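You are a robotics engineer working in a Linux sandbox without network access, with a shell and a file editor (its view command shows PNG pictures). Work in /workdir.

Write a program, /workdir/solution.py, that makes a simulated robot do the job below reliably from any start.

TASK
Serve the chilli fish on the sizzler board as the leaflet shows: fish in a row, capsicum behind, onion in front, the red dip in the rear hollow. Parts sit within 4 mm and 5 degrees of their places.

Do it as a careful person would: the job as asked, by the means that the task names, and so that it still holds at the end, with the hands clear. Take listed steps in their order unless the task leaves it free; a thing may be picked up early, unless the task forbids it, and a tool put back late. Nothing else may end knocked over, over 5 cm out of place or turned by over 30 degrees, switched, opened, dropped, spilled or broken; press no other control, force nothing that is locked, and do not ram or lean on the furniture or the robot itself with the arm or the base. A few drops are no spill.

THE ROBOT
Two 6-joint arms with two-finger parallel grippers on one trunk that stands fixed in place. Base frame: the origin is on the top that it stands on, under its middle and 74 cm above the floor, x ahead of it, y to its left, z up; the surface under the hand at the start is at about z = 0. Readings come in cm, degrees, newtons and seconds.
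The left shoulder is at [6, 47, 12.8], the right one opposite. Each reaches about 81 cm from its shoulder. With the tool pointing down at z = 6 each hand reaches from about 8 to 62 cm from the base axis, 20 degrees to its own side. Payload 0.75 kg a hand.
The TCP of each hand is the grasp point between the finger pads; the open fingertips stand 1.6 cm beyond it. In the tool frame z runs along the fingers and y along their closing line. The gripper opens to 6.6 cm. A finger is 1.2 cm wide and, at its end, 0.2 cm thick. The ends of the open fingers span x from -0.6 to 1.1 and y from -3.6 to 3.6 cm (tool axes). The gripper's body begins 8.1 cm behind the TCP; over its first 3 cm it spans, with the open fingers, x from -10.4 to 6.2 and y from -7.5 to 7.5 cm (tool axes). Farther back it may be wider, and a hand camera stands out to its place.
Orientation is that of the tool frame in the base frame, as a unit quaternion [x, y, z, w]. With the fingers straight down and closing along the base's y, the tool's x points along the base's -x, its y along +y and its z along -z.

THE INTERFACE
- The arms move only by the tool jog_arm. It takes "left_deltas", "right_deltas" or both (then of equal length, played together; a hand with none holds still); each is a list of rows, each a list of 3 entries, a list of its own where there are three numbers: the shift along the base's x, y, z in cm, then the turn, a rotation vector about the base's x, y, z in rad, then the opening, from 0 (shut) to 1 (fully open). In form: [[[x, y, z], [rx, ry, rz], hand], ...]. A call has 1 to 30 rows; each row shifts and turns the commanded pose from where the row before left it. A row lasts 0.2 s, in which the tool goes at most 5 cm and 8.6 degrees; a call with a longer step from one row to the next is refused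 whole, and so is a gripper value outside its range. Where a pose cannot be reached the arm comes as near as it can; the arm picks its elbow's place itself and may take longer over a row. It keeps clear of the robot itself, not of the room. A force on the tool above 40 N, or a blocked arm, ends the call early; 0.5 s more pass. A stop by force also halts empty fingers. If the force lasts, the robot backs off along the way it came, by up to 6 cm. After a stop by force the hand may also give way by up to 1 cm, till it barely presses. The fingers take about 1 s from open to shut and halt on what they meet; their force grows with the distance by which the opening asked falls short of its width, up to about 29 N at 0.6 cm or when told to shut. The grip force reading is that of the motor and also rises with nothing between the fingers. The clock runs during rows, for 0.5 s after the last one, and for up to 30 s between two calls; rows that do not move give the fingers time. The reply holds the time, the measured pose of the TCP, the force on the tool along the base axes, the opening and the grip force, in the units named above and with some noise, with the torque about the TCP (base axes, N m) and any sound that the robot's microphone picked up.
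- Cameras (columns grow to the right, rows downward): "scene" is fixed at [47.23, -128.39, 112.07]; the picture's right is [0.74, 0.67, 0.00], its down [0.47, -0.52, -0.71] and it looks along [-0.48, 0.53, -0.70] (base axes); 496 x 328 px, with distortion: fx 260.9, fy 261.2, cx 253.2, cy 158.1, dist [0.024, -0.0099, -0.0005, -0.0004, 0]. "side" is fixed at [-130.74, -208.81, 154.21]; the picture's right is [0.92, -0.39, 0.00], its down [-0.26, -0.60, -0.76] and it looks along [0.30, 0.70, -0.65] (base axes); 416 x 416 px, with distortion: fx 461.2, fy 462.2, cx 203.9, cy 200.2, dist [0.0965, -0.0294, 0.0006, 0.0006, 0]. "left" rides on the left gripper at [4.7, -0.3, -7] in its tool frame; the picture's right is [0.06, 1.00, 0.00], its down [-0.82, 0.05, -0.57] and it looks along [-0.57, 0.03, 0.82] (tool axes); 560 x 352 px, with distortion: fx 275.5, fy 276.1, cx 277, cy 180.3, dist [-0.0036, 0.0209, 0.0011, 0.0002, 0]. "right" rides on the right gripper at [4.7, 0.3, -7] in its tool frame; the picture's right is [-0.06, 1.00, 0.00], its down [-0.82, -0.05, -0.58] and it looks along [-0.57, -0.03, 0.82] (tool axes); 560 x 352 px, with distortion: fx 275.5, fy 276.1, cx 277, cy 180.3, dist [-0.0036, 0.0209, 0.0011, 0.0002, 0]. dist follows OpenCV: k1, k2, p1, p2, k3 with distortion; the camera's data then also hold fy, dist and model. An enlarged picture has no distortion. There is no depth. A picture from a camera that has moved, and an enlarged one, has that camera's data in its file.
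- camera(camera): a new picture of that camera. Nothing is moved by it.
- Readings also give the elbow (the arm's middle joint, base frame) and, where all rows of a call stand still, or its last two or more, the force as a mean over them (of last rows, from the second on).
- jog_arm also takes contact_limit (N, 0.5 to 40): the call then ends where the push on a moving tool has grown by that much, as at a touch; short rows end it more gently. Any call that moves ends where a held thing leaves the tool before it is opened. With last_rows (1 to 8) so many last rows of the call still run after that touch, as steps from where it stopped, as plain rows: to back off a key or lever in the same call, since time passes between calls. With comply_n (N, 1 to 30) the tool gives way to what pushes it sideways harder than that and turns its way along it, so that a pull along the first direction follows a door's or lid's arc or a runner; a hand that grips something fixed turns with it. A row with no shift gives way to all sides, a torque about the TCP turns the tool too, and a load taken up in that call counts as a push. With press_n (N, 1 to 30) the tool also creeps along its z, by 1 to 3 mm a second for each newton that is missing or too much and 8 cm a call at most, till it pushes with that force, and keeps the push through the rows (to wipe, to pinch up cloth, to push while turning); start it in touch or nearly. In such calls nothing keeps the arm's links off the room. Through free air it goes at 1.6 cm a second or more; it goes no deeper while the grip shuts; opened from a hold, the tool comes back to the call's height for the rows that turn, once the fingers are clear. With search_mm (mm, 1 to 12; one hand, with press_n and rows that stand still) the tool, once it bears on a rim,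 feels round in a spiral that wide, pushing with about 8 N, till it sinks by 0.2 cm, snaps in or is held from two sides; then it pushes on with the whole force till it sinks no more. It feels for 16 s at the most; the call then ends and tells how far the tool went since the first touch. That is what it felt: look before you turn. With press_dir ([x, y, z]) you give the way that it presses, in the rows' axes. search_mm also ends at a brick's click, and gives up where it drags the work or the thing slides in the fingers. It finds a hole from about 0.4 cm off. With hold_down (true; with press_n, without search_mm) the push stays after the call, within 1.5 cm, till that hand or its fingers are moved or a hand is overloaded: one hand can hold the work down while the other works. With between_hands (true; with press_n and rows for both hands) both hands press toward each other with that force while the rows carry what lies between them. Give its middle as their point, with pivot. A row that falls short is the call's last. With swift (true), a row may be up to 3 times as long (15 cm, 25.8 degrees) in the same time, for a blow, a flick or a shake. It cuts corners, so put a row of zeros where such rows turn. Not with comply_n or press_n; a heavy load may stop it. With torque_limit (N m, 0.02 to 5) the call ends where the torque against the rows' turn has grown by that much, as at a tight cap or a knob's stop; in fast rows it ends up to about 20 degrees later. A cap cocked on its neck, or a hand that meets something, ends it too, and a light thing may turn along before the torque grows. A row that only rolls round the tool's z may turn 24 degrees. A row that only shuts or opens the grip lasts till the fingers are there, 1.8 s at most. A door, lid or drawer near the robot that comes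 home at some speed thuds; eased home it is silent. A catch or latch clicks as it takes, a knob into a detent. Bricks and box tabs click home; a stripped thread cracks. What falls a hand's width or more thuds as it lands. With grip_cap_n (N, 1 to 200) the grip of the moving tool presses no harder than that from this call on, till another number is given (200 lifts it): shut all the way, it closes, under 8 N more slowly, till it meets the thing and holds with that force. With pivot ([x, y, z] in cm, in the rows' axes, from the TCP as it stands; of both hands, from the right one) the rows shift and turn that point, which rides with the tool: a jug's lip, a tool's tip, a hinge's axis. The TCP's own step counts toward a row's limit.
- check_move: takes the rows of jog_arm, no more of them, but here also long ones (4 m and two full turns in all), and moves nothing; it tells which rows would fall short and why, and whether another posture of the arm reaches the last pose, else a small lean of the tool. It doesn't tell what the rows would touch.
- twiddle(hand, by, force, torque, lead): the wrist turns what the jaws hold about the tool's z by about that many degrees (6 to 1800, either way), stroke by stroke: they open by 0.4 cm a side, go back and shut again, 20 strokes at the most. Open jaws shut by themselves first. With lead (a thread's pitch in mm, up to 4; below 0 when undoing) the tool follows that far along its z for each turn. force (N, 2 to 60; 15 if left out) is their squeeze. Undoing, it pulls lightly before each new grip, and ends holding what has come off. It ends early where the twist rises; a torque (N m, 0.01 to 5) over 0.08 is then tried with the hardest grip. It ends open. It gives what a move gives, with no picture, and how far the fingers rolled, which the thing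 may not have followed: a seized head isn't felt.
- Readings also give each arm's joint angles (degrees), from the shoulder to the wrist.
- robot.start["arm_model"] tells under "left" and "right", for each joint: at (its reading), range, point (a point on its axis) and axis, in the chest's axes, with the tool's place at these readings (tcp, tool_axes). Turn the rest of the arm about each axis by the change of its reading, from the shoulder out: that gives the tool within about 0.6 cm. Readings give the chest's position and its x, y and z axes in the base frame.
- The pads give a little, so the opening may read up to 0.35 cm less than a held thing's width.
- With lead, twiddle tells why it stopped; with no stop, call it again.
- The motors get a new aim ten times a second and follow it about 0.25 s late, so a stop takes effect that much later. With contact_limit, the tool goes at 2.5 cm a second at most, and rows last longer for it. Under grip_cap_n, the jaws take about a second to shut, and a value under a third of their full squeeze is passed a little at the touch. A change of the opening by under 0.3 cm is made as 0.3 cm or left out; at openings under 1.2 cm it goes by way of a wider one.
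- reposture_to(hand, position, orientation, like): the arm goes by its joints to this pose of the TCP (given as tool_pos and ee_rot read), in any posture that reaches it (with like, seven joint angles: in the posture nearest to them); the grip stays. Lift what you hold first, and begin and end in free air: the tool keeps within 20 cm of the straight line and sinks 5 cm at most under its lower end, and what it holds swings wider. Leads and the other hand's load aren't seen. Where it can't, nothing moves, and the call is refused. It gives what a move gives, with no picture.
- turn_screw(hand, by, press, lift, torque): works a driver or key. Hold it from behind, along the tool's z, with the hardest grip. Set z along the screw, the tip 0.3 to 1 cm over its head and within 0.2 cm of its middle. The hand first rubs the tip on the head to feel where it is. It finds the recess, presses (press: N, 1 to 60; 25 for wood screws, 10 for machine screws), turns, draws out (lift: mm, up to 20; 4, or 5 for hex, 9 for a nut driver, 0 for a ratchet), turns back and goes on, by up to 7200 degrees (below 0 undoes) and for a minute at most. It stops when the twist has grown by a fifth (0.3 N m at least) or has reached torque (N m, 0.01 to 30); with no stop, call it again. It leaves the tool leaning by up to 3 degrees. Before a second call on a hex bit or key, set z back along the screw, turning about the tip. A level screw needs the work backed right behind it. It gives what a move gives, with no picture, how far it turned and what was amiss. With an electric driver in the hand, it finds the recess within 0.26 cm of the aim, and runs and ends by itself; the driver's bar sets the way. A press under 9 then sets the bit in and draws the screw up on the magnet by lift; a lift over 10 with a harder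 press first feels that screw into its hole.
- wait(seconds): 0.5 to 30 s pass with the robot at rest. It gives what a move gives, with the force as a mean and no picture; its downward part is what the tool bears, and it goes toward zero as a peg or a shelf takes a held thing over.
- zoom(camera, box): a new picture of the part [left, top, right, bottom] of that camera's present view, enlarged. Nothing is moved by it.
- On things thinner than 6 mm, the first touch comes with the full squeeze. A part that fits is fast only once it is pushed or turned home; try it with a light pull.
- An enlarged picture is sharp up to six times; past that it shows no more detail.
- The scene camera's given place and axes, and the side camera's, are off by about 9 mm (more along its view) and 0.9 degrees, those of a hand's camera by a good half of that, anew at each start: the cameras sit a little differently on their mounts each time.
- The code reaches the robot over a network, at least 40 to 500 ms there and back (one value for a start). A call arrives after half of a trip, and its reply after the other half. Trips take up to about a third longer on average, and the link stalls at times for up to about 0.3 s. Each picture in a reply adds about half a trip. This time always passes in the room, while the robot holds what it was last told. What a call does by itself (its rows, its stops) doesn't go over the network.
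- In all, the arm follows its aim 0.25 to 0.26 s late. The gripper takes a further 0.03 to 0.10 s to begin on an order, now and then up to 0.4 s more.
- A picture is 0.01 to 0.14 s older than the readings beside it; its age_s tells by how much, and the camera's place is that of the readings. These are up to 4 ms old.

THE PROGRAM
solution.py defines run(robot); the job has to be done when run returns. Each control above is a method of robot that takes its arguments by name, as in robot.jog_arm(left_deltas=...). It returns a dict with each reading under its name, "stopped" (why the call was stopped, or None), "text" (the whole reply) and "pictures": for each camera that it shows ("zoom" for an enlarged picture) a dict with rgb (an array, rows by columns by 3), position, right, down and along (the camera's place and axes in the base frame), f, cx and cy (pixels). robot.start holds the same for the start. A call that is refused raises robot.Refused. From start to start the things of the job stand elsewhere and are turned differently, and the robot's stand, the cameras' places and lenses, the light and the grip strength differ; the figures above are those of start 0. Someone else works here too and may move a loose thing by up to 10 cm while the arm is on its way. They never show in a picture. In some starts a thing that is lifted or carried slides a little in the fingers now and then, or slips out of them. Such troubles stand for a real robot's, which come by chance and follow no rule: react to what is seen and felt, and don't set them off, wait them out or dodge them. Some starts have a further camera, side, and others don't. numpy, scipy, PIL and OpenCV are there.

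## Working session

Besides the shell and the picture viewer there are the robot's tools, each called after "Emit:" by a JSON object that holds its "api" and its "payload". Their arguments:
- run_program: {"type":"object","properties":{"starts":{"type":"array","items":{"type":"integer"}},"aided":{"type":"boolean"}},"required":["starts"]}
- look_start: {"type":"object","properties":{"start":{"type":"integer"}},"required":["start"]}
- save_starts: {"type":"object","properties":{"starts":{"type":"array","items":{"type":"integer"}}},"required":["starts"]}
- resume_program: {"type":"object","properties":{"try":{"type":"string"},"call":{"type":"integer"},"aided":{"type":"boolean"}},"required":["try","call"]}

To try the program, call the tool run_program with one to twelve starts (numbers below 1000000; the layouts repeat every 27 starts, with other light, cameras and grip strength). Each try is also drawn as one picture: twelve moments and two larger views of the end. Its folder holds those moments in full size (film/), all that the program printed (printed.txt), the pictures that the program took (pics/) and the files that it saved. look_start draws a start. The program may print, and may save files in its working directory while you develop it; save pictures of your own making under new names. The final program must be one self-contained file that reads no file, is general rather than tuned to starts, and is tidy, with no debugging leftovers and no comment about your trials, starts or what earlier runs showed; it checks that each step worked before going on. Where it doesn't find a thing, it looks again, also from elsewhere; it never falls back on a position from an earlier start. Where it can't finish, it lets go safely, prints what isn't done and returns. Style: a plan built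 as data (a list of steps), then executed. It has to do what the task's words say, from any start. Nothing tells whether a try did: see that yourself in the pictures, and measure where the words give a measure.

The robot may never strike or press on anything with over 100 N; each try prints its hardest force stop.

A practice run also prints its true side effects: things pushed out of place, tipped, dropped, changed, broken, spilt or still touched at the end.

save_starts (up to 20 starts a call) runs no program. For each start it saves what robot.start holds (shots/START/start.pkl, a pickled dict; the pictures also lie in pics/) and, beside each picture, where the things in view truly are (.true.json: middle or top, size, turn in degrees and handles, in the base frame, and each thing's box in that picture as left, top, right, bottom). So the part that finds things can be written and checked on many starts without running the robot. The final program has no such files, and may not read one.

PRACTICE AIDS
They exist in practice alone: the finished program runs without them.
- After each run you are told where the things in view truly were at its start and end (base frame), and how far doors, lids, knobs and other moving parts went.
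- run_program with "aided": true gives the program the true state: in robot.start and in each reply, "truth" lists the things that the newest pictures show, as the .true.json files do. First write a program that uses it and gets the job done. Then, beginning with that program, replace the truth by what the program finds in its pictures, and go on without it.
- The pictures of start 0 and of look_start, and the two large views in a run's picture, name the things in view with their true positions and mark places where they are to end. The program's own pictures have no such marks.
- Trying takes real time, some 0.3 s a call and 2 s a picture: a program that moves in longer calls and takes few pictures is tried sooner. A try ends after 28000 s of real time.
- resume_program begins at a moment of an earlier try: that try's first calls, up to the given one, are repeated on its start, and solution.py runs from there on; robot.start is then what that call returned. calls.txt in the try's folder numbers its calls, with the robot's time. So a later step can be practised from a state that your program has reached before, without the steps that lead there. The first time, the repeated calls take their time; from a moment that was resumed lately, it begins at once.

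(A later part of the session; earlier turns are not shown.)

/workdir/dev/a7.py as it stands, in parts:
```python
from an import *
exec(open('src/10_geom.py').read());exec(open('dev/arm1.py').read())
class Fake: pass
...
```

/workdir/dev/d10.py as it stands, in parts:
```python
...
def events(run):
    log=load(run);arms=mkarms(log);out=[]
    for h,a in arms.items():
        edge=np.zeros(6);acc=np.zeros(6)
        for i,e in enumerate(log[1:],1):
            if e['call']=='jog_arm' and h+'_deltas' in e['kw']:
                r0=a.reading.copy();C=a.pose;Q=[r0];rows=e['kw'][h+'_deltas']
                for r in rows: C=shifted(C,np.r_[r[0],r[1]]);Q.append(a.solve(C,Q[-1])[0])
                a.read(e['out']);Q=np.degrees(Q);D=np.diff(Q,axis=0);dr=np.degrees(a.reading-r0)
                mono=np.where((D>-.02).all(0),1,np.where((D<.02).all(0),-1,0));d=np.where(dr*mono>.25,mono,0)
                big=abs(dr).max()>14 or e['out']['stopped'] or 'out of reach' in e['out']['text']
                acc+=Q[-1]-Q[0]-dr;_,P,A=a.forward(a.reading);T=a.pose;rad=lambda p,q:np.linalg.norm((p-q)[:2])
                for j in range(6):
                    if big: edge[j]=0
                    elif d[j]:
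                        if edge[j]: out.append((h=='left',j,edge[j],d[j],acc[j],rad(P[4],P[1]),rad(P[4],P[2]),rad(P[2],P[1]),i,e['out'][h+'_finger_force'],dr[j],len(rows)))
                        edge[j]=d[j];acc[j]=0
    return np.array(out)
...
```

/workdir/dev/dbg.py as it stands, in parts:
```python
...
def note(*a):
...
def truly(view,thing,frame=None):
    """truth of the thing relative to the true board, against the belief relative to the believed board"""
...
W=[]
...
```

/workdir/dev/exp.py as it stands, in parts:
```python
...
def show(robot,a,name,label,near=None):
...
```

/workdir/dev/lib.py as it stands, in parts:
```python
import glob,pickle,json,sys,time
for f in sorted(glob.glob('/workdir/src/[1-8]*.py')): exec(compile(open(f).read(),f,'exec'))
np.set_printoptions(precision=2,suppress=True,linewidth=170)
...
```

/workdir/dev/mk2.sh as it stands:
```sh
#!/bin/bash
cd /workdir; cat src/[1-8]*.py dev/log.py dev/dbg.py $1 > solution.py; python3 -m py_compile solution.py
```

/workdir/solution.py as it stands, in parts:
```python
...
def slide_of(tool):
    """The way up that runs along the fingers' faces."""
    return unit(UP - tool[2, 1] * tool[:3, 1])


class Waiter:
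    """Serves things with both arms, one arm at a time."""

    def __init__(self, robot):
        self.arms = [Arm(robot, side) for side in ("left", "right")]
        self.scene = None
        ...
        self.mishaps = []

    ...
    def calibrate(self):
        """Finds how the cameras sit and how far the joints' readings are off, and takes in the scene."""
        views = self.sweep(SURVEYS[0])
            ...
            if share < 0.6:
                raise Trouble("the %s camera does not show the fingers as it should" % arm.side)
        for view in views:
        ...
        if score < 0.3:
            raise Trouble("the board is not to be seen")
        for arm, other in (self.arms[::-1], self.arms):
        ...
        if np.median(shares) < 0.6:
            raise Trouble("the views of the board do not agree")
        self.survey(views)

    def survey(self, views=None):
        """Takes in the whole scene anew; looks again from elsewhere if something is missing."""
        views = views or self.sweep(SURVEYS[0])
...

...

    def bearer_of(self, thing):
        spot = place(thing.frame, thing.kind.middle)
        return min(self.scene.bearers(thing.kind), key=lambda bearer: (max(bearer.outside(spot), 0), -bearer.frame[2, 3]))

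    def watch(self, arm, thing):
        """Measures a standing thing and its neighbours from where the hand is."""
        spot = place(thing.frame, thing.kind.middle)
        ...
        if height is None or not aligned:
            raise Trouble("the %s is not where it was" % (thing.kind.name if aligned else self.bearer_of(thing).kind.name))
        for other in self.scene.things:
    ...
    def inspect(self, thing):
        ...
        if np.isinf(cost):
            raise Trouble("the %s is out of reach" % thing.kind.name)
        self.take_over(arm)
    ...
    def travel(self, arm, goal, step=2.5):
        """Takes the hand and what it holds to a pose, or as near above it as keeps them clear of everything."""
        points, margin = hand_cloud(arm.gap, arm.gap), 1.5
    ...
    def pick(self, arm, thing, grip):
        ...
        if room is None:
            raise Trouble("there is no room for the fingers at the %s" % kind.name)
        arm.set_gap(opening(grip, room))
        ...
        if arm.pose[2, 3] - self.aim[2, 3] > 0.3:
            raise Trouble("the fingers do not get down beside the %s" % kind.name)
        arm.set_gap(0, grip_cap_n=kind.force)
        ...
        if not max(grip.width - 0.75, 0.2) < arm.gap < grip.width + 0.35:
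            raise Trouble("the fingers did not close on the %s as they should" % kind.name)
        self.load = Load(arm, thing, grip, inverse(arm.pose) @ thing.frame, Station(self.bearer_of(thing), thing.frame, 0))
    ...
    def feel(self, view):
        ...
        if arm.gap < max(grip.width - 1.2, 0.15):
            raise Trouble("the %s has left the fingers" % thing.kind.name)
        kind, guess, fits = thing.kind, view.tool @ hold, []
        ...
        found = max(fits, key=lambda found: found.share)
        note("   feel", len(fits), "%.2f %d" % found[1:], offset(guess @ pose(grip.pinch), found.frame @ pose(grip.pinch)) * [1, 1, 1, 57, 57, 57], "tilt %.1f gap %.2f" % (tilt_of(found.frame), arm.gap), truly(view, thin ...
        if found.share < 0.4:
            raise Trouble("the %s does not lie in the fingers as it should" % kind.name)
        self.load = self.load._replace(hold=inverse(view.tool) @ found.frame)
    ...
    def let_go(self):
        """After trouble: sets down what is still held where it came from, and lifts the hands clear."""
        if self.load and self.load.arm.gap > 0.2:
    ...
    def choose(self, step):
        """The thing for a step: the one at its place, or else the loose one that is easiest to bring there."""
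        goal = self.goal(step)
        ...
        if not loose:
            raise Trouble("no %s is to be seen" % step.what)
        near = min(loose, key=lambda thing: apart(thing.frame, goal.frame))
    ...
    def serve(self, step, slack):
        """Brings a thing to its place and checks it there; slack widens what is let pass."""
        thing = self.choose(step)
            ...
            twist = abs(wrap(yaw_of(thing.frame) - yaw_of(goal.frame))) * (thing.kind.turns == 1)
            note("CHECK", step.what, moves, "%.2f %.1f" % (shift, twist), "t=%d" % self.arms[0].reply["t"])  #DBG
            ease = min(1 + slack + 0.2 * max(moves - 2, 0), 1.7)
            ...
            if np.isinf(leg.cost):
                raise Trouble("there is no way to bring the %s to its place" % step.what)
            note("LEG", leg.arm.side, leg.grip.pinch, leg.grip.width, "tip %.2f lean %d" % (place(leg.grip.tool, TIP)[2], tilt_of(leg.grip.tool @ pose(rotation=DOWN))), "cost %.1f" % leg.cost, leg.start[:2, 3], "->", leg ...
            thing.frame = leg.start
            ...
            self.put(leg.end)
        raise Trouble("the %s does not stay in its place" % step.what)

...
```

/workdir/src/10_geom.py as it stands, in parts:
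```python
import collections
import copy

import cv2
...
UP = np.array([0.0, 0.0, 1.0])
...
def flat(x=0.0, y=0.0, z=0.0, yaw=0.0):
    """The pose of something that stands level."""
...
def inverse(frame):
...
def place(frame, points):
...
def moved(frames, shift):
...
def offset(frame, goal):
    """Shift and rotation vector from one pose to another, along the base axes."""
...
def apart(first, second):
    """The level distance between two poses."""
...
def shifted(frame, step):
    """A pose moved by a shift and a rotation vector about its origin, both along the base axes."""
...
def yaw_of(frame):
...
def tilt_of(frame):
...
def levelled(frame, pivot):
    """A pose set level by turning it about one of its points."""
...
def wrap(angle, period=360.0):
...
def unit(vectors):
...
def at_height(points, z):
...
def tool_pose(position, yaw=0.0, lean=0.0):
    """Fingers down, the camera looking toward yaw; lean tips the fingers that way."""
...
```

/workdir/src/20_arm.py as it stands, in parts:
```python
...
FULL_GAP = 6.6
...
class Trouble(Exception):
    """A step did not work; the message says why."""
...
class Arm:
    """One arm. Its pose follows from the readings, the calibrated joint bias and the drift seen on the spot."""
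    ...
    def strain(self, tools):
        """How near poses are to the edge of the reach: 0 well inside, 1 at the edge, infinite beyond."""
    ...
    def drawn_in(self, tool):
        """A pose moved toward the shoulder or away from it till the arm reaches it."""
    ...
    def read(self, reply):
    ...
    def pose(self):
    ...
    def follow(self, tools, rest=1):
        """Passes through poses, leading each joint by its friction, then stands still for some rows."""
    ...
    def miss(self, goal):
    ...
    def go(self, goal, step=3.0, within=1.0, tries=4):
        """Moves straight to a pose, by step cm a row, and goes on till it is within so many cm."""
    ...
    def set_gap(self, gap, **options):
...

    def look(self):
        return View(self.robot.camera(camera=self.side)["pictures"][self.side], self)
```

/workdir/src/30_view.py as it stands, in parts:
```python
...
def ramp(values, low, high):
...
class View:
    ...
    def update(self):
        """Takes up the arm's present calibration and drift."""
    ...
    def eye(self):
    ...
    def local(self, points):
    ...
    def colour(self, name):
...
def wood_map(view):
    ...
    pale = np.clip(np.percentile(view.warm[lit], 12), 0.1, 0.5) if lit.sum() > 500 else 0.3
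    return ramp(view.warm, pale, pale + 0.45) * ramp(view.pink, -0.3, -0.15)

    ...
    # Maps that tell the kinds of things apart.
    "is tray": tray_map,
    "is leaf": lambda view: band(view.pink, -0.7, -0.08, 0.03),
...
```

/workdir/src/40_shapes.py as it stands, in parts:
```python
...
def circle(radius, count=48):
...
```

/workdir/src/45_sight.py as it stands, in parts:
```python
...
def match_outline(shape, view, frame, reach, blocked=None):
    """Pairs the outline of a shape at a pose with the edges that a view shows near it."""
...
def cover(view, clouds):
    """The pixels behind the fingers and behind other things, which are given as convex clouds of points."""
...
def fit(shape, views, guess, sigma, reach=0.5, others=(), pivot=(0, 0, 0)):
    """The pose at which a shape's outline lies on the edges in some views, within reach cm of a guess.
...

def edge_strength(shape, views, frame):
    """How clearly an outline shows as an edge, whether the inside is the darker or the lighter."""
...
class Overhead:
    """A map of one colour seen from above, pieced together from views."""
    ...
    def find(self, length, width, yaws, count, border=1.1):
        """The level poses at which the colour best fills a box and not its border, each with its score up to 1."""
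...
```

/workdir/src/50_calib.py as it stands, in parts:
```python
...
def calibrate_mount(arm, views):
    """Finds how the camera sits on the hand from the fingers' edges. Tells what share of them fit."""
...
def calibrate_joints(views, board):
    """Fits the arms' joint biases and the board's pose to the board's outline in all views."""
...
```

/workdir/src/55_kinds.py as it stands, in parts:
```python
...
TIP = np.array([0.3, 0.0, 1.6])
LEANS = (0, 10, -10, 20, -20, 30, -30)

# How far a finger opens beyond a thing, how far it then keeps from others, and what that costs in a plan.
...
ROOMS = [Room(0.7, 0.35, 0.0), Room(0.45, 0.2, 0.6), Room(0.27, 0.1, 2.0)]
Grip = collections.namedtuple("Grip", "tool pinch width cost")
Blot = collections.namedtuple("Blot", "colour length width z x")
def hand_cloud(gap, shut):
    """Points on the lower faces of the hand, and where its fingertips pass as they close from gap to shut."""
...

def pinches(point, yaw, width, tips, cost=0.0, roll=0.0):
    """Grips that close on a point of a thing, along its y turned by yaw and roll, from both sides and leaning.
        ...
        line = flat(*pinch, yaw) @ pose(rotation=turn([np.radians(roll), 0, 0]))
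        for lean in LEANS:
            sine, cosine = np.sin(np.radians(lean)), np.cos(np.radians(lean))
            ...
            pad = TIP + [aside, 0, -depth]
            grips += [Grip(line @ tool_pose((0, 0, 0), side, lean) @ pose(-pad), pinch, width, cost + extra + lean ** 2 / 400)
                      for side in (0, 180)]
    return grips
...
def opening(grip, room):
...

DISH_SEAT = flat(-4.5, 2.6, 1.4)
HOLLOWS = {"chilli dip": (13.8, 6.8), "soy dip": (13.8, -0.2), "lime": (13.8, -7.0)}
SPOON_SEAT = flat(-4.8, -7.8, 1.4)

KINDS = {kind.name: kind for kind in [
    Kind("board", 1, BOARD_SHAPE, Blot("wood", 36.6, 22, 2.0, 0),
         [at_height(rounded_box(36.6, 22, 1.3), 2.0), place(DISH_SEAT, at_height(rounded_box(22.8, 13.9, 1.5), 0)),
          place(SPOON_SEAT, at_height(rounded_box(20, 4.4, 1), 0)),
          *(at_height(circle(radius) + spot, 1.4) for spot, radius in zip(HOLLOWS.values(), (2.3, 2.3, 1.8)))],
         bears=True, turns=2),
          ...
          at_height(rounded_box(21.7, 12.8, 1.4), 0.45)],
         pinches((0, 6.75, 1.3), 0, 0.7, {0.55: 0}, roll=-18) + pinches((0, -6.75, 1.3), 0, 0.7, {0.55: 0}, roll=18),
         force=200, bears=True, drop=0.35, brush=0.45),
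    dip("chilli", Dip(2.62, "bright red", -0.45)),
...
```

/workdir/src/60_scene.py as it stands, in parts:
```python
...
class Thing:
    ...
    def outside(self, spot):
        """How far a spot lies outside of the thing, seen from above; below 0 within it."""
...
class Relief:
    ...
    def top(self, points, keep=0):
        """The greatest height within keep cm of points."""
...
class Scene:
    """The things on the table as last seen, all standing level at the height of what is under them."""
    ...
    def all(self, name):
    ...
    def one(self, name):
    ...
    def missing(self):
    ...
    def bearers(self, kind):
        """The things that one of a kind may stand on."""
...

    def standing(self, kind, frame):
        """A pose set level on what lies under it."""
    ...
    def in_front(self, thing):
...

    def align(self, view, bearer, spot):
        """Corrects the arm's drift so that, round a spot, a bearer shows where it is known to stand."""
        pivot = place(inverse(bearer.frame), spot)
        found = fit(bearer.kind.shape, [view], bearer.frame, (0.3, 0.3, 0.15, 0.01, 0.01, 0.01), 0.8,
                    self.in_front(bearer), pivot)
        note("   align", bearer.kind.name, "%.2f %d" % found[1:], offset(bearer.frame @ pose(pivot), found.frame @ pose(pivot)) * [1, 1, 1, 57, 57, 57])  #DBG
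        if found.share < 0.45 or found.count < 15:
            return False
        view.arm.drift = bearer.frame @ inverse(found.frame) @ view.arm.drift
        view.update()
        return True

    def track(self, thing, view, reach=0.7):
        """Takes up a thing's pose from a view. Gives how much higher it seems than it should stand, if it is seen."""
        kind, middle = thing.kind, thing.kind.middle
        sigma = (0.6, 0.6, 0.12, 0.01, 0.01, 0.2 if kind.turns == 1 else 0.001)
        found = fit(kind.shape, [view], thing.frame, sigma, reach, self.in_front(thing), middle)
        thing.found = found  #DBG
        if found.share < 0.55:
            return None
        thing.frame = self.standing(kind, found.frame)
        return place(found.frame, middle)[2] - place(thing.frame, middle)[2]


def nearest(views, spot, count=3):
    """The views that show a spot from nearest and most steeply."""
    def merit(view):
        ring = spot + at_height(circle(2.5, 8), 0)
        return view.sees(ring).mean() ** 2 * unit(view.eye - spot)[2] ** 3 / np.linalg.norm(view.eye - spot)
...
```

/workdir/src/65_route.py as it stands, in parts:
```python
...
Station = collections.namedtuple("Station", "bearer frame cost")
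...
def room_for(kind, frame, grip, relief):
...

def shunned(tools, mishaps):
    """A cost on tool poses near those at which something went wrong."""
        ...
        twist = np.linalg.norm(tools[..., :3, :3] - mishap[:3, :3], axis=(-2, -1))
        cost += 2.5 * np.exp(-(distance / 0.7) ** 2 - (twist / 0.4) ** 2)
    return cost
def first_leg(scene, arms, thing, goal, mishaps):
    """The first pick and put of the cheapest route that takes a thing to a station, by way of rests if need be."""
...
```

View /workdir/runs/014_start25/film.png

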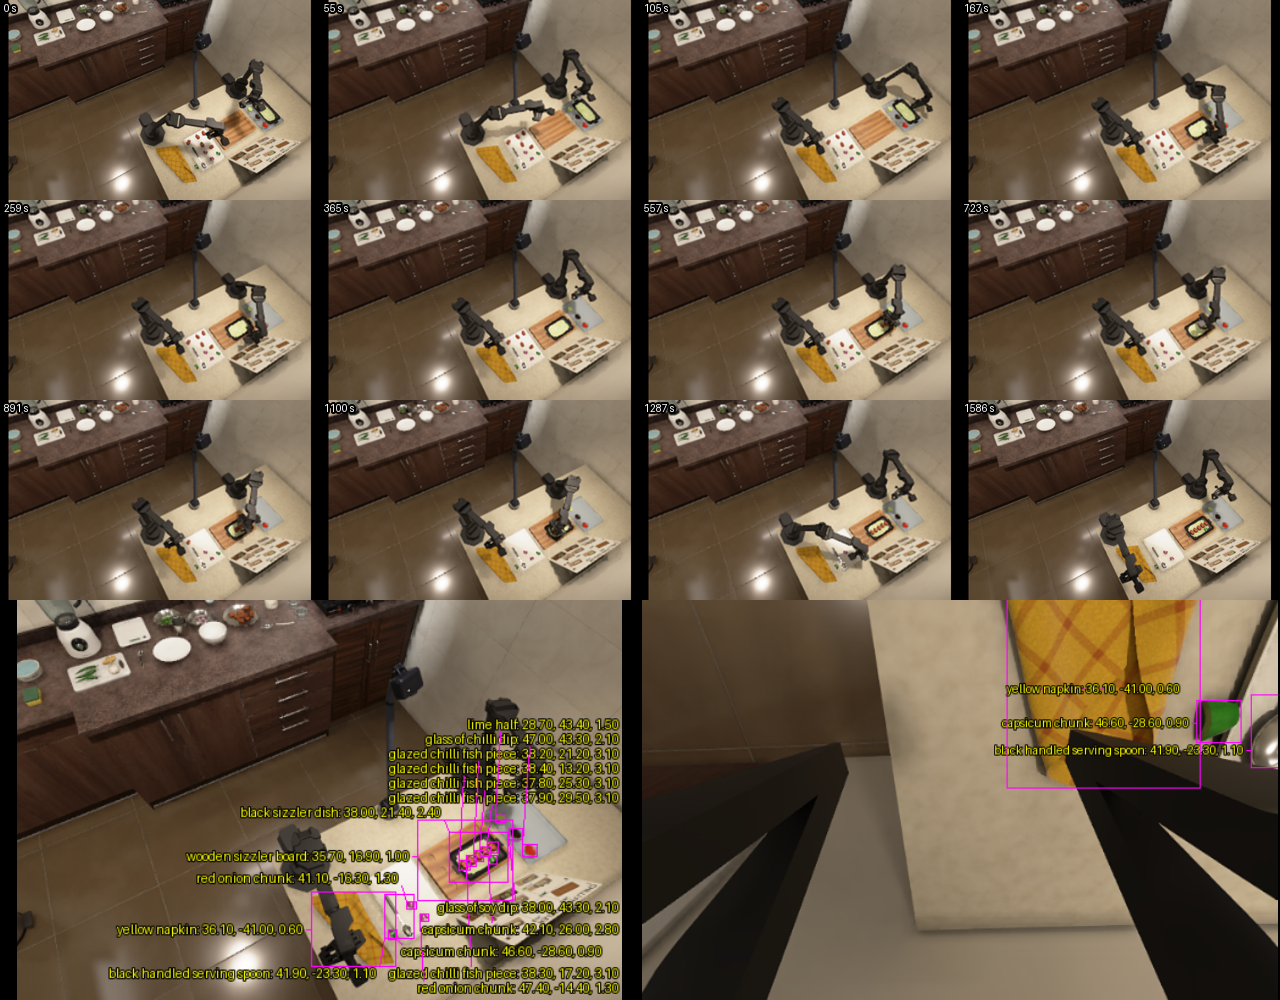

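```bash
cd /workdir; cp -r src /tmp/src_014; python3 - <<'E'
import re
def sub(f,a,b,n=1):
    s=open('src/'+f).read();assert s.count(a)>=1,(f,a);s=s.replace(a,b) if n==0 else s.replace(a,b,n);open('src/'+f,'w').write(s)
sub('30_view.py','return ramp(view.warm, pale, pale + 0.45) * ramp(view.pink, -0.3, -0.15)','return 1.5 * ramp(view.warm, pale, pale + 0.8) * ramp(view.pink, -0.3, -0.15)')
sub('30_view.py','''    "is tray": tray_map,''','''    "is wood": lambda view: ramp(view.colour("wood"), 0, 0.85),
    "is tray": tray_map,''')
sub('55_kinds.py','Blot("wood", 36.6','Blot("is wood", 36.6')
sub('45_sight.py','''def edge_strength(''','''class Trace:
    """The outline of a thing just as one view showed it. It holds for later views from the same side."""
    fringe = 0.0

    def __init__(self, shape, view, frame, others):
        match = match_outline(shape, view, frame, 4, cover(view, others))
        rays = at_height((match.pixels - view.centre) / view.focal, 1)
        self.points = place(inverse(frame) @ view.frame, rays * view.local(place(frame, match.points))[:, 2:])
        self.normals, self.colour = match.normals, shape.colour

    def outline(self, view, frame):
        return self.points, self.normals


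def edge_strength(''')
sub('55_kinds.py','def pinches(point, yaw, width, tips, cost=0.0, roll=0.0):','def pinches(point, yaw, width, tips, cost=0.0, roll=0.0, leans=range(-30, 31, 10)):')
sub('55_kinds.py','LEANS = (0, 10, -10, 20, -20, 30, -30)\n','')
sub('55_kinds.py','for lean in LEANS:','for lean in leans:')
sub('55_kinds.py','''            grips += [Grip(line @ tool_pose((0, 0, 0), side, lean) @ pose(-pad), pinch, width, cost + extra + lean ** 2 / 400)
                      for side in (0, 180)]''','''            price = cost + extra + lean ** 2 / (200 if lean > 0 else 400)
            grips += [Grip(line @ tool_pose((0, 0, 0), side, lean) @ pose(-pad), pinch, width, price) for side in (0, 180)]''')
sub('55_kinds.py','''         pinches((0, 6.75, 1.3), 0, 0.7, {0.55: 0}, roll=-18) + pinches((0, -6.75, 1.3), 0, 0.7, {0.55: 0}, roll=18),
         force=200, bears=True, drop=0.35, brush=0.45),''','''         [grip for wall in (1, -1) for roll, cost in ((18, 0), (10, 3), (2, 7))
          for grip in pinches((0, 6.75 * wall, 1.3), 0, 0.7, {0.55: 0}, cost, -roll * wall, range(-35, 36, 5))],
         force=200, bears=True, drop=0.25, brush=0.45),''')
s=open('src/60_scene.py').read()
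a=s.index('    def align(self');b=s.index('def nearest(')
s=s[:a]+'''    def align(self, view, bearer, spot):
        """Corrects the arm's drift so that, round a spot, a bearer shows where it is known to stand.

        Gives the fit, or None if the bearer does not show there.
        """
        pivot = place(inverse(bearer.frame), spot)
        found = fit(bearer.kind.shape, [view], bearer.frame, (0.3, 0.3, 0.15, 0.01, 0.01, 0.01), 0.8,
                    self.in_front(bearer), pivot)
        note("   align", bearer.kind.name, "%.2f %d %.2f" % found[1:], offset(bearer.frame @ pose(pivot), found.frame @ pose(pivot)) * [1, 1, 1, 57, 57, 57])  #DBG
        if found.share < 0.45 or found.count < 12:
            return None
        view.arm.drift = bearer.frame @ inverse(found.frame) @ view.arm.drift
        view.update()
        return found

    def track(self, thing, view, reach=0.7, least=0.55):
        """Takes up a thing's pose from a view. Gives the fit, or None if under the least share of it fits."""
        kind = thing.kind
        sigma = (0.6, 0.6, 0.12, 0.01, 0.01, 0.2 if kind.turns == 1 else 0.001)
        found = fit(kind.shape, [view], thing.frame, sigma, reach, self.in_front(thing), kind.middle)
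        thing.found = found  #DBG
        if found.share < least:
            return None
        thing.frame = self.standing(kind, found.frame)
        return found


'''+s[b:]
s=s.replace('''    def standing(self, kind, frame):''','''    def bearer_of(self, thing):
        """What a thing stands on, or else the bearer nearest to it."""
        spot = place(thing.frame, thing.kind.middle)
        return min(self.bearers(thing.kind), key=lambda bearer: (max(bearer.outside(spot), 0), -bearer.frame[2, 3]))

    def standing(self, kind, frame):''')
open('src/60_scene.py','w').write(s)
sub('65_route.py','''def shunned(tools, mishaps):''','''def shunned(tools, mishaps, spread=1):''')
sub('65_route.py','''np.exp(-(distance / 0.7) ** 2 - (twist / 0.4) ** 2)''','''np.exp(-((distance / 0.7) ** 2 + (twist / 0.4) ** 2) / spread ** 2)''')
E
cat > src/70_work.py <<'E'
# ------------------------------------------------------------------ the work

# Places for the hands, as x, y to the hand's own side, yaw toward that side, and lean.
PARK = (26, 40, 0, 0)
SURVEYS = [[(22, 12, 0, -12), (38, 16, 0, -6), (41, 34, 0, -6), (24, 32, 0, -12), (25, 52, 0, -12), (41, 52, 0, -6)],
           [(32, 58, 0, -12), (34, 46, 70, -6), (34, 42, -70, -6), (32, 24, -90, -6), (30, 8, -90, -6), (30, 6, 0, -6)]]
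# Where the hands look at the board from, as x, y to the hand's own side and z, to calibrate the joints.
BOARD_LOOKS = [(-4, 36, 14), (2, 28, 24), (10, 24, 16), (0, 10, 14), (-14, 6, 13), (-12, 18, 25), (-18, 24, 13)]


def slide_of(tool):
    """The way up that runs along the fingers' faces."""
    return unit(UP - tool[2, 1] * tool[:3, 1])


class Load:
    """A thing in hand. Its hold is its pose in the tool frame, and its origin where it was taken from."""

    def __init__(self, arm, thing, grip, shape):
        self.arm, self.thing, self.grip, self.shape, self.origin = arm, thing, grip, shape, thing.frame
        self.hold = self.first_hold = inverse(arm.pose) @ thing.frame

    def cloud(self):
        return place(self.hold, self.thing.kind.cloud)

    def guesses(self, tool):
        """Poses that the thing may have now: as it was taken, as last seen, slid down, or swung about the pinch."""
        pinch, frame = self.grip.pinch, tool @ self.hold
        sag = unit(np.cross(place(frame, self.thing.kind.cloud.mean(0)) - place(frame, pinch), -UP))
        swung = [shifted(frame @ pose(pinch), np.r_[0, 0, 0, sag * np.radians(angle)]) @ pose(-pinch)
                 for angle in (7, 14, -7, 21, -14, 28, -21, 35)]
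        guesses = [tool @ self.first_hold, frame, moved(frame, -0.6 * slide_of(tool)), *swung]
        return guesses[1:] if self.thing.kind.bears else guesses

    def measure(self, view):
        """Takes up how the thing lies between the fingers."""
        kind, fits = self.thing.kind, []
        if self.arm.gap < max(self.grip.width - 1.2, 0.15):
            raise Trouble("the %s has left the fingers" % kind.name)
        sigma = ((0.1, 0.1, 0.1, 0.08, 0.08, 0.03) if kind.bears else
                 (0.2, 0.2, 0.2, 0.04, 0.04, 0.04 if kind.turns == 1 else 0.001))
        for guess in self.guesses(view.tool):
            fits.append(fit(self.shape, [view], guess, sigma, 0.7, (), self.grip.pinch))
            if fits[-1].share > 0.75:
                break
        found = max(fits, key=lambda found: found.share)
        note("   feel", len(fits), "%.2f %d %.2f" % found[1:], offset(view.tool @ self.first_hold @ pose(self.grip.pinch), found.frame @ pose(self.grip.pinch)) * [1, 1, 1, 57, 57, 57], "tilt %.1f gap %.2f" % (tilt_of(found.frame), self.arm.gap), truly(view, self.thing, found.frame))  #DBG
        if found.share < 0.4:
            raise Trouble("the %s does not lie in the fingers as it should" % kind.name)
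        self.hold = inverse(view.tool) @ found.frame

    def setting(self, frame):
        """The tool pose that sets the thing down at a pose, and how much higher it first touches."""
        kind, held = self.thing.kind, frame @ self.grip.tool @ self.hold
        level = levelled(held, self.grip.pinch)
        if kind.turns > 1:
            return moved(held @ inverse(self.hold), frame[:3, 3] - level[:3, 3]), 0.0
        return frame @ inverse(level) @ held @ inverse(self.hold), level[2, 3] - place(held, kind.cloud)[:, 2].min()


class Waiter:
    """Serves things with both arms, one arm at a time."""

    def __init__(self, robot):
        self.arms = [Arm(robot, side) for side in ("left", "right")]
        self.scene, self.load = None, None
        self.served = {}            # the steps that are done, each with its thing
        self.aim = np.eye(4)        # the tool pose last tried
        self.mishaps = []           # the tool poses at which something went wrong
        self.moves = 0

    # Looking round.

    def stand(self, arm, x, y, yaw, lean):
        arm.drift = np.eye(4)
        goal = tool_pose((x, arm.sign * y, 23), arm.sign * yaw, lean)
        if self.scene is None:
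            arm.follow([arm.drawn_in(tool) for tool in arm.way(goal, 3.0)[1:]])
        else:
            self.travel(arm, goal)

    def park(self, arm):
        if apart(arm.pose, flat(PARK[0], arm.sign * PARK[1])) > 3:
            self.stand(arm, *PARK)

    def sweep(self, places):
        views = []
        for arm, other in (self.arms, self.arms[::-1]):
            self.park(other)
            for spot in places:
                self.stand(arm, *spot)
                arm.open()
                views.append(arm.look())
        return views

    def calibrate(self):
        """Finds how the cameras sit and how far the joints' readings are off, and takes in the scene."""
        views = self.sweep(SURVEYS[0])
        for arm in self.arms:
            share = calibrate_mount(arm, [view for view in views if view.arm is arm])
            note("mount", arm.side, "%.2f" % share)  #DBG
            if share < 0.6:
                raise Trouble("the %s camera does not show the fingers as it should" % arm.side)
        for view in views:
            view.update()
        board, score = Overhead(views, "is wood", 2.0).find(36.6, 22, range(-180, 0, 3), 1)[0]
        if score < 0.3:
            raise Trouble("the board is not to be seen")
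        for arm, other in (self.arms[::-1], self.arms):
            self.park(other)
            for x, y, z in BOARD_LOOKS:
                spot, target = place(flat(*board[:3, 3]), [(x, arm.sign * y, z), (0, arm.sign * 4, 2)])
                toward = target - spot
                lean = np.clip(np.degrees(np.arctan2(np.hypot(*toward[:2]) + 4, 7 - toward[2])) - 28, -12, 15)
                goal = arm.drawn_in(tool_pose(spot, np.degrees(np.arctan2(toward[1], toward[0])), lean))
                if arm.strain(moved(goal, -0.5 * UP)) <= 1 or arm.strain(goal) <= 1:
                    arm.follow([arm.drawn_in(tool) for tool in arm.way(goal, 3.0)[1:]])
                    views.append(arm.look())
        board, shares = calibrate_joints(views, board)
        note("board", board[:2, 3], yaw_of(board), np.array(shares), *(np.degrees(arm.bias) for arm in self.arms))  #DBG
        if np.median(shares) < 0.6:
            raise Trouble("the views of the board do not agree")
        self.survey(views)

    def survey(self, views=None):
        """Takes in the whole scene anew; looks again from elsewhere if something is missing."""
        views = views or self.sweep(SURVEYS[0])
        self.scene = Scene(views)
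        if self.scene.missing():
            self.scene = Scene(views + self.sweep(SURVEYS[1]))
        note("SURVEY, missing", self.scene.missing())  #DBG
        done, self.served = self.served, {}
        for step in done:
            for thing in self.scene.all(step.what):
                if self.scene.all(step.on) and apart(thing.frame, self.goal(step).frame) < 1:
                    self.served[step] = thing

    def glance(self, arm, spot, bearer):
        """A new view, aligned with a bearer round a spot, and the fit of that. A tray need not show."""
        view = arm.look()
        for dish in self.scene.all("dish"):
            if bearer.kind.name == "board" and dish in self.served.values():
                self.scene.align(view, dish, spot)
        found = self.scene.align(view, bearer, spot)
        if found is None and bearer.kind.name != "tray":
            raise Trouble("the %s is not where it was" % bearer.kind.name)
        return view, found

    def watch(self, arm, thing, least=0.55):
        """Measures a standing thing and its neighbours from where the hand is. Gives the view and the doubt."""
        spot, bearer = place(thing.frame, thing.kind.middle), self.scene.bearer_of(thing)
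        view, aligned = self.glance(arm, spot, bearer)
        found = self.scene.track(thing, view, least=least)
        note("   watch", thing.kind.name, "%.2f %d %.2f" % thing.found[1:], thing.frame[:3, 3], "%.1f" % yaw_of(thing.frame), truly(view, thing))  #DBG
        if found is None:
            raise Trouble("the %s is not where it was" % thing.kind.name)
        for other in self.scene.things:
            if other not in (thing, *self.served.values()) and not other.kind.bears and other.outside(spot) < 6:
                self.scene.track(other, view, 0.4)
        if bearer.kind.name != "tray":
            return view, max(found.doubt, aligned.doubt)
        arm.drift = moved(arm.drift, place(thing.frame, thing.kind.middle) - place(found.frame, thing.kind.middle))
        view.update()
        return view, 0.0

    def viewpoint(self, thing, tried):
        """An arm and a tool pose for a steep view of a thing, unlike those tried."""
        length, width, _ = np.ptp(thing.kind.cloud, axis=0)
        spot = place(thing.frame, thing.kind.cloud.mean(0) * [1, 1, 0] + UP)
        back, choices = (12 + 0.6 * length) * np.array([-0.3, 0, 0.95]), []
        for arm in self.arms:
            for yaw in range(0, 360, 15):
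                for lean in (0, -8, 10, 20, 30):
                    tool = tool_pose(spot, yaw, lean) @ pose(-arm.mount[:3, 3] - back)
                    way = np.linalg.norm(offset(arm.pose, tool) * [1, 1, 1, 10, 10, 10])
                    endwise = (length - width) / 4 * abs(np.cos(np.radians(yaw - yaw_of(thing.frame))))
                    cost = 2 * arm.strain(tool) + abs(lean + 3) / 15 + way / 25 + endwise
                    choices.append((cost + shunned(tool, self.mishaps + tried, 4), arm, tool))
        cost, arm, tool = min(choices, key=lambda choice: choice[0])
        if np.isinf(cost):
            raise Trouble("the %s is out of reach" % thing.kind.name)
        return arm, tool

    def inspect(self, thing):
        """Brings a hand's camera over a thing and measures it; looks from elsewhere if that leaves doubt."""
        tried = []
        for _ in range(3):
            arm, self.aim = self.viewpoint(thing, tried)
            self.take_over(arm)
            self.travel(arm, self.aim)
            arm.open()
            if self.watch(arm, thing)[1] < 0.09:
                return
            tried.append(self.aim)

    # Moving.

    def take_over(self, arm):
        for other in self.arms:
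            if other is not arm:
                self.park(other)

    def travel(self, arm, goal, step=2.5):
        """Takes the hand and what it holds to a pose, or as near above it as keeps them clear of everything."""
        points, margin = hand_cloud(arm.gap, arm.gap), 1.5
        if self.load:
            points, margin = np.vstack([points, self.load.cloud()]), 1.0
        relief = self.scene.relief(self.load and self.load.thing)
        tools = arm.way(goal, step)
        lifts = []
        for tool in tools:
            spots = place(arm.drawn_in(moved(tool, 3 * UP)), points) - 3 * UP
            lifts.append(max((relief.top(spots, 1.2) + margin - spots[:, 2]).max(), 0))
        lifts = ndimage.maximum_filter1d(lifts, 3)
        if lifts[0] > 0.3:
            arm.follow(arm.way(arm.drawn_in(moved(tools[0], lifts[0] * UP)), 1.5)[1:])
        if apart(arm.pose, goal) > 8:
            arm.drift = np.eye(4)
        tools = [arm.drawn_in(moved(tool, lift * UP)) for tool, lift in zip(tools, lifts)]
        arm.follow(tools[1:])
        if arm.miss(tools[-1]) > 0.8:
            arm.go(tools[-1], within=0.8)

    def pick(self, arm, thing, grip):
        kind = thing.kind
        self.aim = thing.frame @ grip.tool
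        self.take_over(arm)
        self.travel(arm, self.aim @ pose((0, 0, -6)))
        self.watch(arm, thing, 0.5)
        room = room_for(kind, thing.frame, grip, self.scene.relief(thing))
        if room is None:
            raise Trouble("there is no room for the fingers at the %s" % kind.name)
        arm.set_gap(opening(grip, room))
        above = kind.cloud[:, 2].max() + 0.5 - place(grip.tool, TIP)[2]
        for height, step in ((max(above, 1.5), 1.5), (0, 0.6)):
            tool = thing.frame @ grip.tool
            arm.go(moved(tool, height * slide_of(tool)), step, 0.12, 2)
            view, _ = self.watch(arm, thing, 0.45)
        shape = kind.shape if kind.bears else Trace(kind.shape, view, thing.frame, self.scene.in_front(thing))
        self.aim = thing.frame @ grip.tool
        note("  at", room, offset(arm.pose, self.aim), arm.force)  #DBG
        if arm.miss(self.aim) > 0.15:
            arm.go(self.aim, 0.3, 0.1, 1)
        if arm.pose[2, 3] - self.aim[2, 3] > 0.3:
            raise Trouble("the fingers do not get down beside the %s" % kind.name)
        arm.set_gap(0, grip_cap_n=kind.force)
        note("  shut", arm.gap, grip.width, arm.reply[arm.side + "_finger_force"])  #DBG
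        if not max(grip.width - 0.75, 0.2) < arm.gap < grip.width + 0.35:
            raise Trouble("the fingers did not close on the %s as they should" % kind.name)
        self.load = Load(arm, thing, grip, shape)
        lever = np.linalg.norm(kind.cloud - grip.pinch, axis=1).max()
        arm.go(arm.drawn_in(moved(arm.pose, (0.8 + 0.3 * lever) * UP)), 0.8)
        self.load.measure(arm.look())

    def put(self, station):
        load, frame = self.load, station.frame
        arm, thing, grip = load.arm, load.thing, load.grip
        self.aim = frame @ grip.tool
        self.travel(arm, load.setting(frame)[0])
        for stage in ("over", "near", "down"):
            load.measure(self.glance(arm, place(frame, grip.pinch * [1, 1, 0]), station.bearer)[0])
            tool, touch = load.setting(frame)
            note("  put", stage, offset(arm.pose, tool) * [1, 1, 1, 57, 57, 57], "%.2f" % touch)  #DBG
            if stage == "over":
                arm.go(arm.drawn_in(moved(tool, max(arm.pose[2, 3] - tool[2, 3], touch + 1) * UP)), 1.0, 0.15, 2)
            elif stage == "near":
                arm.go(moved(tool, (touch + 0.85) * UP), 0.8, 0.08, 3)
            else:
                if arm.miss(moved(tool, (arm.pose[2, 3] - tool[2, 3]) * UP)) > 0.08:
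                    arm.go(moved(tool, (touch + 0.8) * UP), 0.3, 0.06, 2)
                arm.go(moved(tool, thing.kind.drop * UP), 0.4, 0.15, 2)
        note("  set", offset(arm.pose, tool) * [1, 1, 1, 57, 57, 57], arm.force)  #DBG
        room = room_for(thing.kind, frame, grip, self.scene.relief(thing)) or ROOMS[-1]
        arm.set_gap(max(opening(grip, room), arm.gap + 0.6))
        thing.frame, self.load = frame, None
        arm.follow(arm.way(moved(arm.pose, 2.8 * slide_of(arm.pose)), 0.6)[1:])

    def let_go(self):
        """After trouble: sets down what is still held where it came from, and lifts the hands clear."""
        if self.load and self.load.arm.gap > 0.2:
            arm, tool = self.load.arm, self.load.setting(self.load.origin)[0]
            with contextlib.suppress(Trouble):
                self.travel(arm, tool)
                arm.go(tool, 0.5, 0.3, 1)
        self.load = None
        for arm in self.arms:
            if arm.pose[2, 3] < 15:
                arm.set_gap(max(arm.grip * FULL_GAP, arm.gap + 0.6))
                arm.follow([arm.drawn_in(tool) for tool in arm.way(moved(arm.pose, 5 * slide_of(arm.pose)), 1.0)[1:]])

    # Serving.

    def goal(self, step):
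        bearer = self.scene.one(step.on)
        return Station(bearer, bearer.frame @ flat(*step.seat), 0.0)

    def choose(self, step):
        """The thing for a step: the one at its place, or else the loose one that is easiest to bring there."""
        goal = self.goal(step)
        loose = [thing for thing in self.scene.all(step.what) if thing not in self.served.values()]
        if not loose:
            raise Trouble("no %s is to be seen" % step.what)
        near = min(loose, key=lambda thing: apart(thing.frame, goal.frame))
        if len(loose) == 1 or apart(near.frame, goal.frame) < 3.5:
            return near
        return min(loose, key=lambda thing: first_leg(self.scene, self.arms, thing, goal, self.mishaps).cost
                   + apart(thing.frame, goal.frame) / 50)

    def serve(self, step, slack):
        """Brings a thing to its place and checks it there; slack widens what is let pass."""
        thing = self.choose(step)
        for moves in range(7):
            self.inspect(thing)
            goal = self.goal(step)
            shift = apart(thing.frame, goal.frame)
            twist = abs(wrap(yaw_of(thing.frame) - yaw_of(goal.frame))) * (thing.kind.turns == 1)
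            note("CHECK", step.what, moves, "%.2f %.1f" % (shift, twist), "t=%d" % self.arms[0].reply["t"], verdict(step))  #DBG
            ease = min(1 + slack + 0.2 * max(moves - 2, 0), 1.7)
            if shift < ease * step.shift and twist < ease * step.twist:
                self.served[step] = thing
                return
            leg = first_leg(self.scene, self.arms, thing, goal, self.mishaps)
            if np.isinf(leg.cost):
                raise Trouble("there is no way to bring the %s to its place" % step.what)
            note("LEG", leg.arm.side, leg.grip.pinch, leg.grip.width, "tip %.2f lean %d" % (place(leg.grip.tool, TIP)[2], np.degrees(np.arcsin(leg.grip.tool[2, 0]))), "cost %.1f" % leg.cost, leg.start[:2, 3], "->", leg.end.frame[:3, 3], "%d" % yaw_of(leg.end.frame))  #DBG
            thing.frame = leg.start
            self.moves += 1
            self.pick(leg.arm, thing, leg.grip)
            self.put(leg.end)
        raise Trouble("the %s does not stay in its place" % step.what)

    def go_through(self, plan, slack):
        """Does or checks each step of a plan in its order. After trouble it looks round and goes on from there."""
        self.served, failures = {}, collections.Counter()
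        while True:
            ready = ["board"] + [step.what for step in self.served]
            steps = [step for step in plan if step not in self.served and step.on in ready and failures[step] < 4]
            if not steps or not self.served and steps[0] is not plan[0]:
                return
            try:
                self.serve(steps[0], slack)
            except Trouble as trouble:
                note("TROUBLE", steps[0].what, trouble)  #DBG
                failures[steps[0]] += 1
                self.mishaps.append(self.aim)
                self.let_go()
                self.survey()

    def work(self, plan):
        """Goes through a plan till a whole round finds everything in its place."""
        self.calibrate()
        for slack in (0, 0.6, 0.7, 0.7):
            before = self.moves
            note("ROUND", slack)  #DBG
            self.go_through(plan, slack)
            if self.moves == before:
                return

    def leave(self):
        self.let_go()
        for arm in self.arms:
            self.park(arm)


E
cat > src/80_plan.py <<'E'
# ------------------------------------------------------------------ the plan

# What goes on what, its seat there (x, y, z, yaw), and how many cm and degrees it may be off.
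Step = collections.namedtuple("Step", "what on seat shift twist")

PLAN = [
    Step("dish", "board", DISH_SEAT, 0.2, 1.2),
    *(Step("fish", "dish", (4.1 * slot, 0, 0.45, 90), 0.2, 2.5) for slot in range(-2, 3)),
    *(Step("capsicum", "dish", (x, 4.1, 0.45, 0), 0.2, 2.5) for x in (-4.5, 4.5)),
    *(Step("onion", "dish", (x, -4.1, 0.45, 0), 0.2, 2.5) for x in (-4.5, 4.5)),
    *(Step(dip, "board", HOLLOWS[dip], 0.2, 2.5) for dip in ("soy dip", "chilli dip")),
    Step("spoon", "board", SPOON_SEAT, 0.2, 2.0),
    Step("lime", "board", HOLLOWS["lime"], 0.2, 2.5),
]


def run(robot):
    waiter = Waiter(robot)
    for stage in (lambda: waiter.work(PLAN), waiter.leave):
        try:
            stage()
        except (Trouble, robot.Refused) as trouble:
            print("Cannot go on:", trouble)
    for step in PLAN:
        if step not in waiter.served:
            print("Not done: %s on the %s at (%.1f, %.1f)" % (step.what, step.on, *step.seat[:2]))
E
python3 - <<'E'
def sub(f,a,b):
    s=open('/workdir/src/'+f).read();assert a in s,(f,a);open('/workdir/src/'+f,'w').write(s.replace(a,b))
sub('10_geom.py','import collections\n','import collections\nimport contextlib\n')
sub('20_arm.py','''    def look(self):''','''    def open(self):
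        if self.grip < 1:
            self.set_gap(FULL_GAP)

    def look(self):''')
sub('55_kinds.py','''DISH_SEAT = flat(-4.5, 2.6, 1.4)
HOLLOWS = {"chilli dip": (13.8, 6.8), "soy dip": (13.8, -0.2), "lime": (13.8, -7.0)}
SPOON_SEAT = flat(-4.8, -7.8, 1.4)''','''# The hollows of the board, as x, y, z and yaw in its frame.
DISH_SEAT = (-4.5, 2.6, 1.4, 0)
SPOON_SEAT = (-4.8, -7.8, 1.4, 0)
HOLLOWS = {"chilli dip": (13.8, 6.8, 1.4, 0), "soy dip": (13.8, -0.2, 1.4, 0), "lime": (13.8, -7.0, 1.4, 0)}''')
sub('55_kinds.py','place(DISH_SEAT, at','place(flat(*DISH_SEAT), at')
sub('55_kinds.py','place(SPOON_SEAT, at','place(flat(*SPOON_SEAT), at')
sub('55_kinds.py','at_height(circle(radius) + spot, 1.4) for spot, radius','place(flat(*seat), at_height(circle(radius), 0)) for seat, radius')
E
python3 - <<'E'
import pickle
L=pickle.load(open('/workdir/runs/014_start25/log.pkl','rb'))
for t in L[0]['out']['truth'][:30]: print({k:v for k,v in t.items() if k not in('box','boxes')})
E
```

```text
{'name': 'wooden sizzler board', 'centre': [35.7, 17.0, 1.0], 'size': [36.6, 22.0, 2.0], 'yaw': -88.0, 'tilt': 0, 'foot_top_z': [0.0, 2.0]}
{'name': 'black sizzler dish', 'centre': [37.3, 54.8, 1.4], 'size': [26.6, 14.5, 2.0], 'yaw': 0.0, 'tilt': 0, 'foot_top_z': [0.4, 2.4]}
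{'name': 'glazed chilli fish piece', 'centre': [27.0, -8.3, 1.6], 'size': [4.6, 3.1, 2.4], 'yaw': -10.0, 'tilt': 0, 'foot_top_z': [0.4, 2.9]}
{'name': 'glazed chilli fish piece', 'centre': [27.2, -14.7, 1.6], 'size': [4.6, 3.1, 2.4], 'yaw': 15.0, 'tilt': 0, 'foot_top_z': [0.4, 2.9]}
{'name': 'glazed chilli fish piece', 'centre': [27.4, -24.0, 1.6], 'size': [4.6, 3.1, 2.4], 'yaw': -64.0, 'tilt': 0, 'foot_top_z': [0.4, 2.9]}
{'name': 'glazed chilli fish piece', 'centre': [39.9, -9.3, 1.6], 'size': [4.6, 3.1, 2.4], 'yaw': 93.0, 'tilt': 0, 'foot_top_z': [0.4, 2.9]}
{'name': 'glazed chilli fish piece', 'centre': [34.5, -15.0, 1.6], 'size': [4.6, 3.1, 2.4], 'yaw': -5.0, 'tilt': 0, 'foot_top_z': [0.4, 2.9]}
{'name': 'capsicum chunk', 'centre': [46.8, -7.5, 1.3], 'size': [3.8, 2.5, 1.7], 'yaw': 38.0, 'tilt': 0, 'foot_top_z': [0.4, 2.1]}
{'name': 'capsicum chunk', 'centre': [46.6, -28.6, 0.9], 'size': [3.8, 2.5, 1.7], 'yaw': -173.0, 'tilt': 0, 'foot_top_z': [0.0, 1.7]}
{'name': 'red onion chunk', 'centre': [41.2, -16.3, 1.3], 'size': [3.8, 2.5, 1.7], 'yaw': 51.0, 'tilt': 0, 'foot_top_z': [0.4, 2.1]}
{'name': 'red onion chunk', 'centre': [47.5, -14.5, 1.3], 'size': [3.8, 2.5, 1.7], 'yaw': -100.0, 'tilt': 0, 'foot_top_z': [0.4, 2.1]}
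{'name': 'glass of chilli dip', 'centre': [47.0, 43.3, 2.1], 'size': [5.6, 5.6, 3.4], 'yaw': -90.0, 'tilt': 0, 'foot_top_z': [0.4, 3.8]}
{'name': 'glass of soy dip', 'centre': [38.0, 43.3, 2.1], 'size': [5.6, 5.6, 3.4], 'yaw': -90.0, 'tilt': 0, 'foot_top_z': [0.4, 3.8]}
{'name': 'lime half', 'centre': [28.7, 43.4, 1.5], 'size': [4.0, 4.0, 2.1], 'yaw': -90.0, 'tilt': 0, 'foot_top_z': [0.4, 2.5]}
{'name': 'black handled serving spoon', 'centre': [42.0, -23.3, 1.1], 'size': [18.8, 3.8, 1.4], 'yaw': -180.0, 'tilt': 0, 'foot_top_z': [0.4, 1.8]}
{'name': 'white food tray', 'centre': [37.5, -15.5, 0.7], 'size': [24.0, 30.0, 1.3], 'yaw': -90.0, 'tilt': 0, 'foot_top_z': [0.0, 1.3]}
```

```bash
cd /workdir; cat >> dev/dbg.py <<'E'
def _true(name,near=None):
    for e in reversed(W[0].arms[0].robot.log):
        C=[t for t in e['out'].get('truth') or [] if name in t['name'] and not(name=='spoon' and 0)]
        if near is not None: C=[t for t in C if np.hypot(*(np.array(t['centre'][:2])-near))<2]
        if C: return min(C,key=lambda t:0 if near is None else np.hypot(*(np.array(t['centre'][:2])-near)))
        if near is not None and e['call']=='camera' and W[0].arms[0].robot.log[-1] is e and not FINAL: return None
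FINAL=[]
def verdict(step):
    b=_true(step.on)
    if not b: return ''
    G=flat(*b['centre'][:2],b['foot_top_z'][0],b['yaw'])@flat(*step.seat);t=_true(step.what,G[:2,3])
    if not t: return 'far'
    d=place(inverse(flat(*G[:3,3],b['yaw'])),[*t['centre'][:2],t['foot_top_z'][0]])
    return '(%.1f %.1f %.1f|%d|%d)'%(*d,wrap(t['yaw']-yaw_of(G))*(KINDS[step.what].turns==1),t['tilt'])
_run2=run
def run(robot):
    _run2(robot);FINAL.append(1)
    s=' '.join(st.what[:2]+verdict(st) for st in PLAN);note('FINAL',s,'t=%d'%max(a.reply['t'] for a in W[0].arms),'moves',W[0].moves)
E
dev/mk2.sh
```

```text
(no output)
```

Emit:
{"api": "run_program", "payload": {"starts": [25,1,8,9,16,18,7,26], "aided": true}}

```text
start 25: the simulator could not run this start; take another

start 1: the simulator could not run this start; take another

start 8: the simulator could not run this start; take another

start 9: the simulator could not run this start; take another

start 16: the simulator could not run this start; take another

start 18: the simulator could not run this start; take another

start 7: the simulator could not run this start; take another

start 26: the simulator could not run this start; take another
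```

```bash
cd /workdir; ls -la runs | tail -12; ls runs/015* 2>/dev/null | head -30; time python3 -c "
import resource
exec(open('solution.py').read());print('ok',resource.getrusage(resource.RUSAGE_SELF).ru_maxrss/1e3,'MB')"; df -h /workdir | tail -1; du -sh runs
```

```text
drwxr-xr-x  4 agent agent 4096 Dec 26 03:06 013_start7
drwxr-xr-x  4 agent agent 4096 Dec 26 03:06 013_start8
drwxr-xr-x  4 agent agent 4096 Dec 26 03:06 013_start9
drwxr-xr-x  4 agent agent 4096 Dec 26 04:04 014_start25
drwxr-xr-x  4 agent agent 4096 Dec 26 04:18 015_start1
drwxr-xr-x  4 agent agent 4096 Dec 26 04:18 015_start16
drwxr-xr-x  4 agent agent 4096 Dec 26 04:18 015_start18
drwxr-xr-x  4 agent agent 4096 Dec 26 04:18 015_start25
drwxr-xr-x  4 agent agent 4096 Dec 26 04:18 015_start26
drwxr-xr-x  4 agent agent 4096 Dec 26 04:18 015_start7
drwxr-xr-x  4 agent agent 4096 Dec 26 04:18 015_start8
drwxr-xr-x  4 agent agent 4096 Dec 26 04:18 015_start9
runs/015_start1:
notes.txt
pics
printed.txt
solution.py

runs/015_start16:
notes.txt
pics
printed.txt
solution.py

runs/015_start18:
notes.txt
pics
printed.txt
solution.py

runs/015_start25:
notes.txt
pics
printed.txt
solution.py

runs/015_start26:
notes.txt
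pics
printed.txt
solution.py

ok 99.18 MB
/dev/vda        252G  2.0G   80G   3% /
480M	runs
real	0m1.290s
user	0m1.353s
sys	0m0.059s
```

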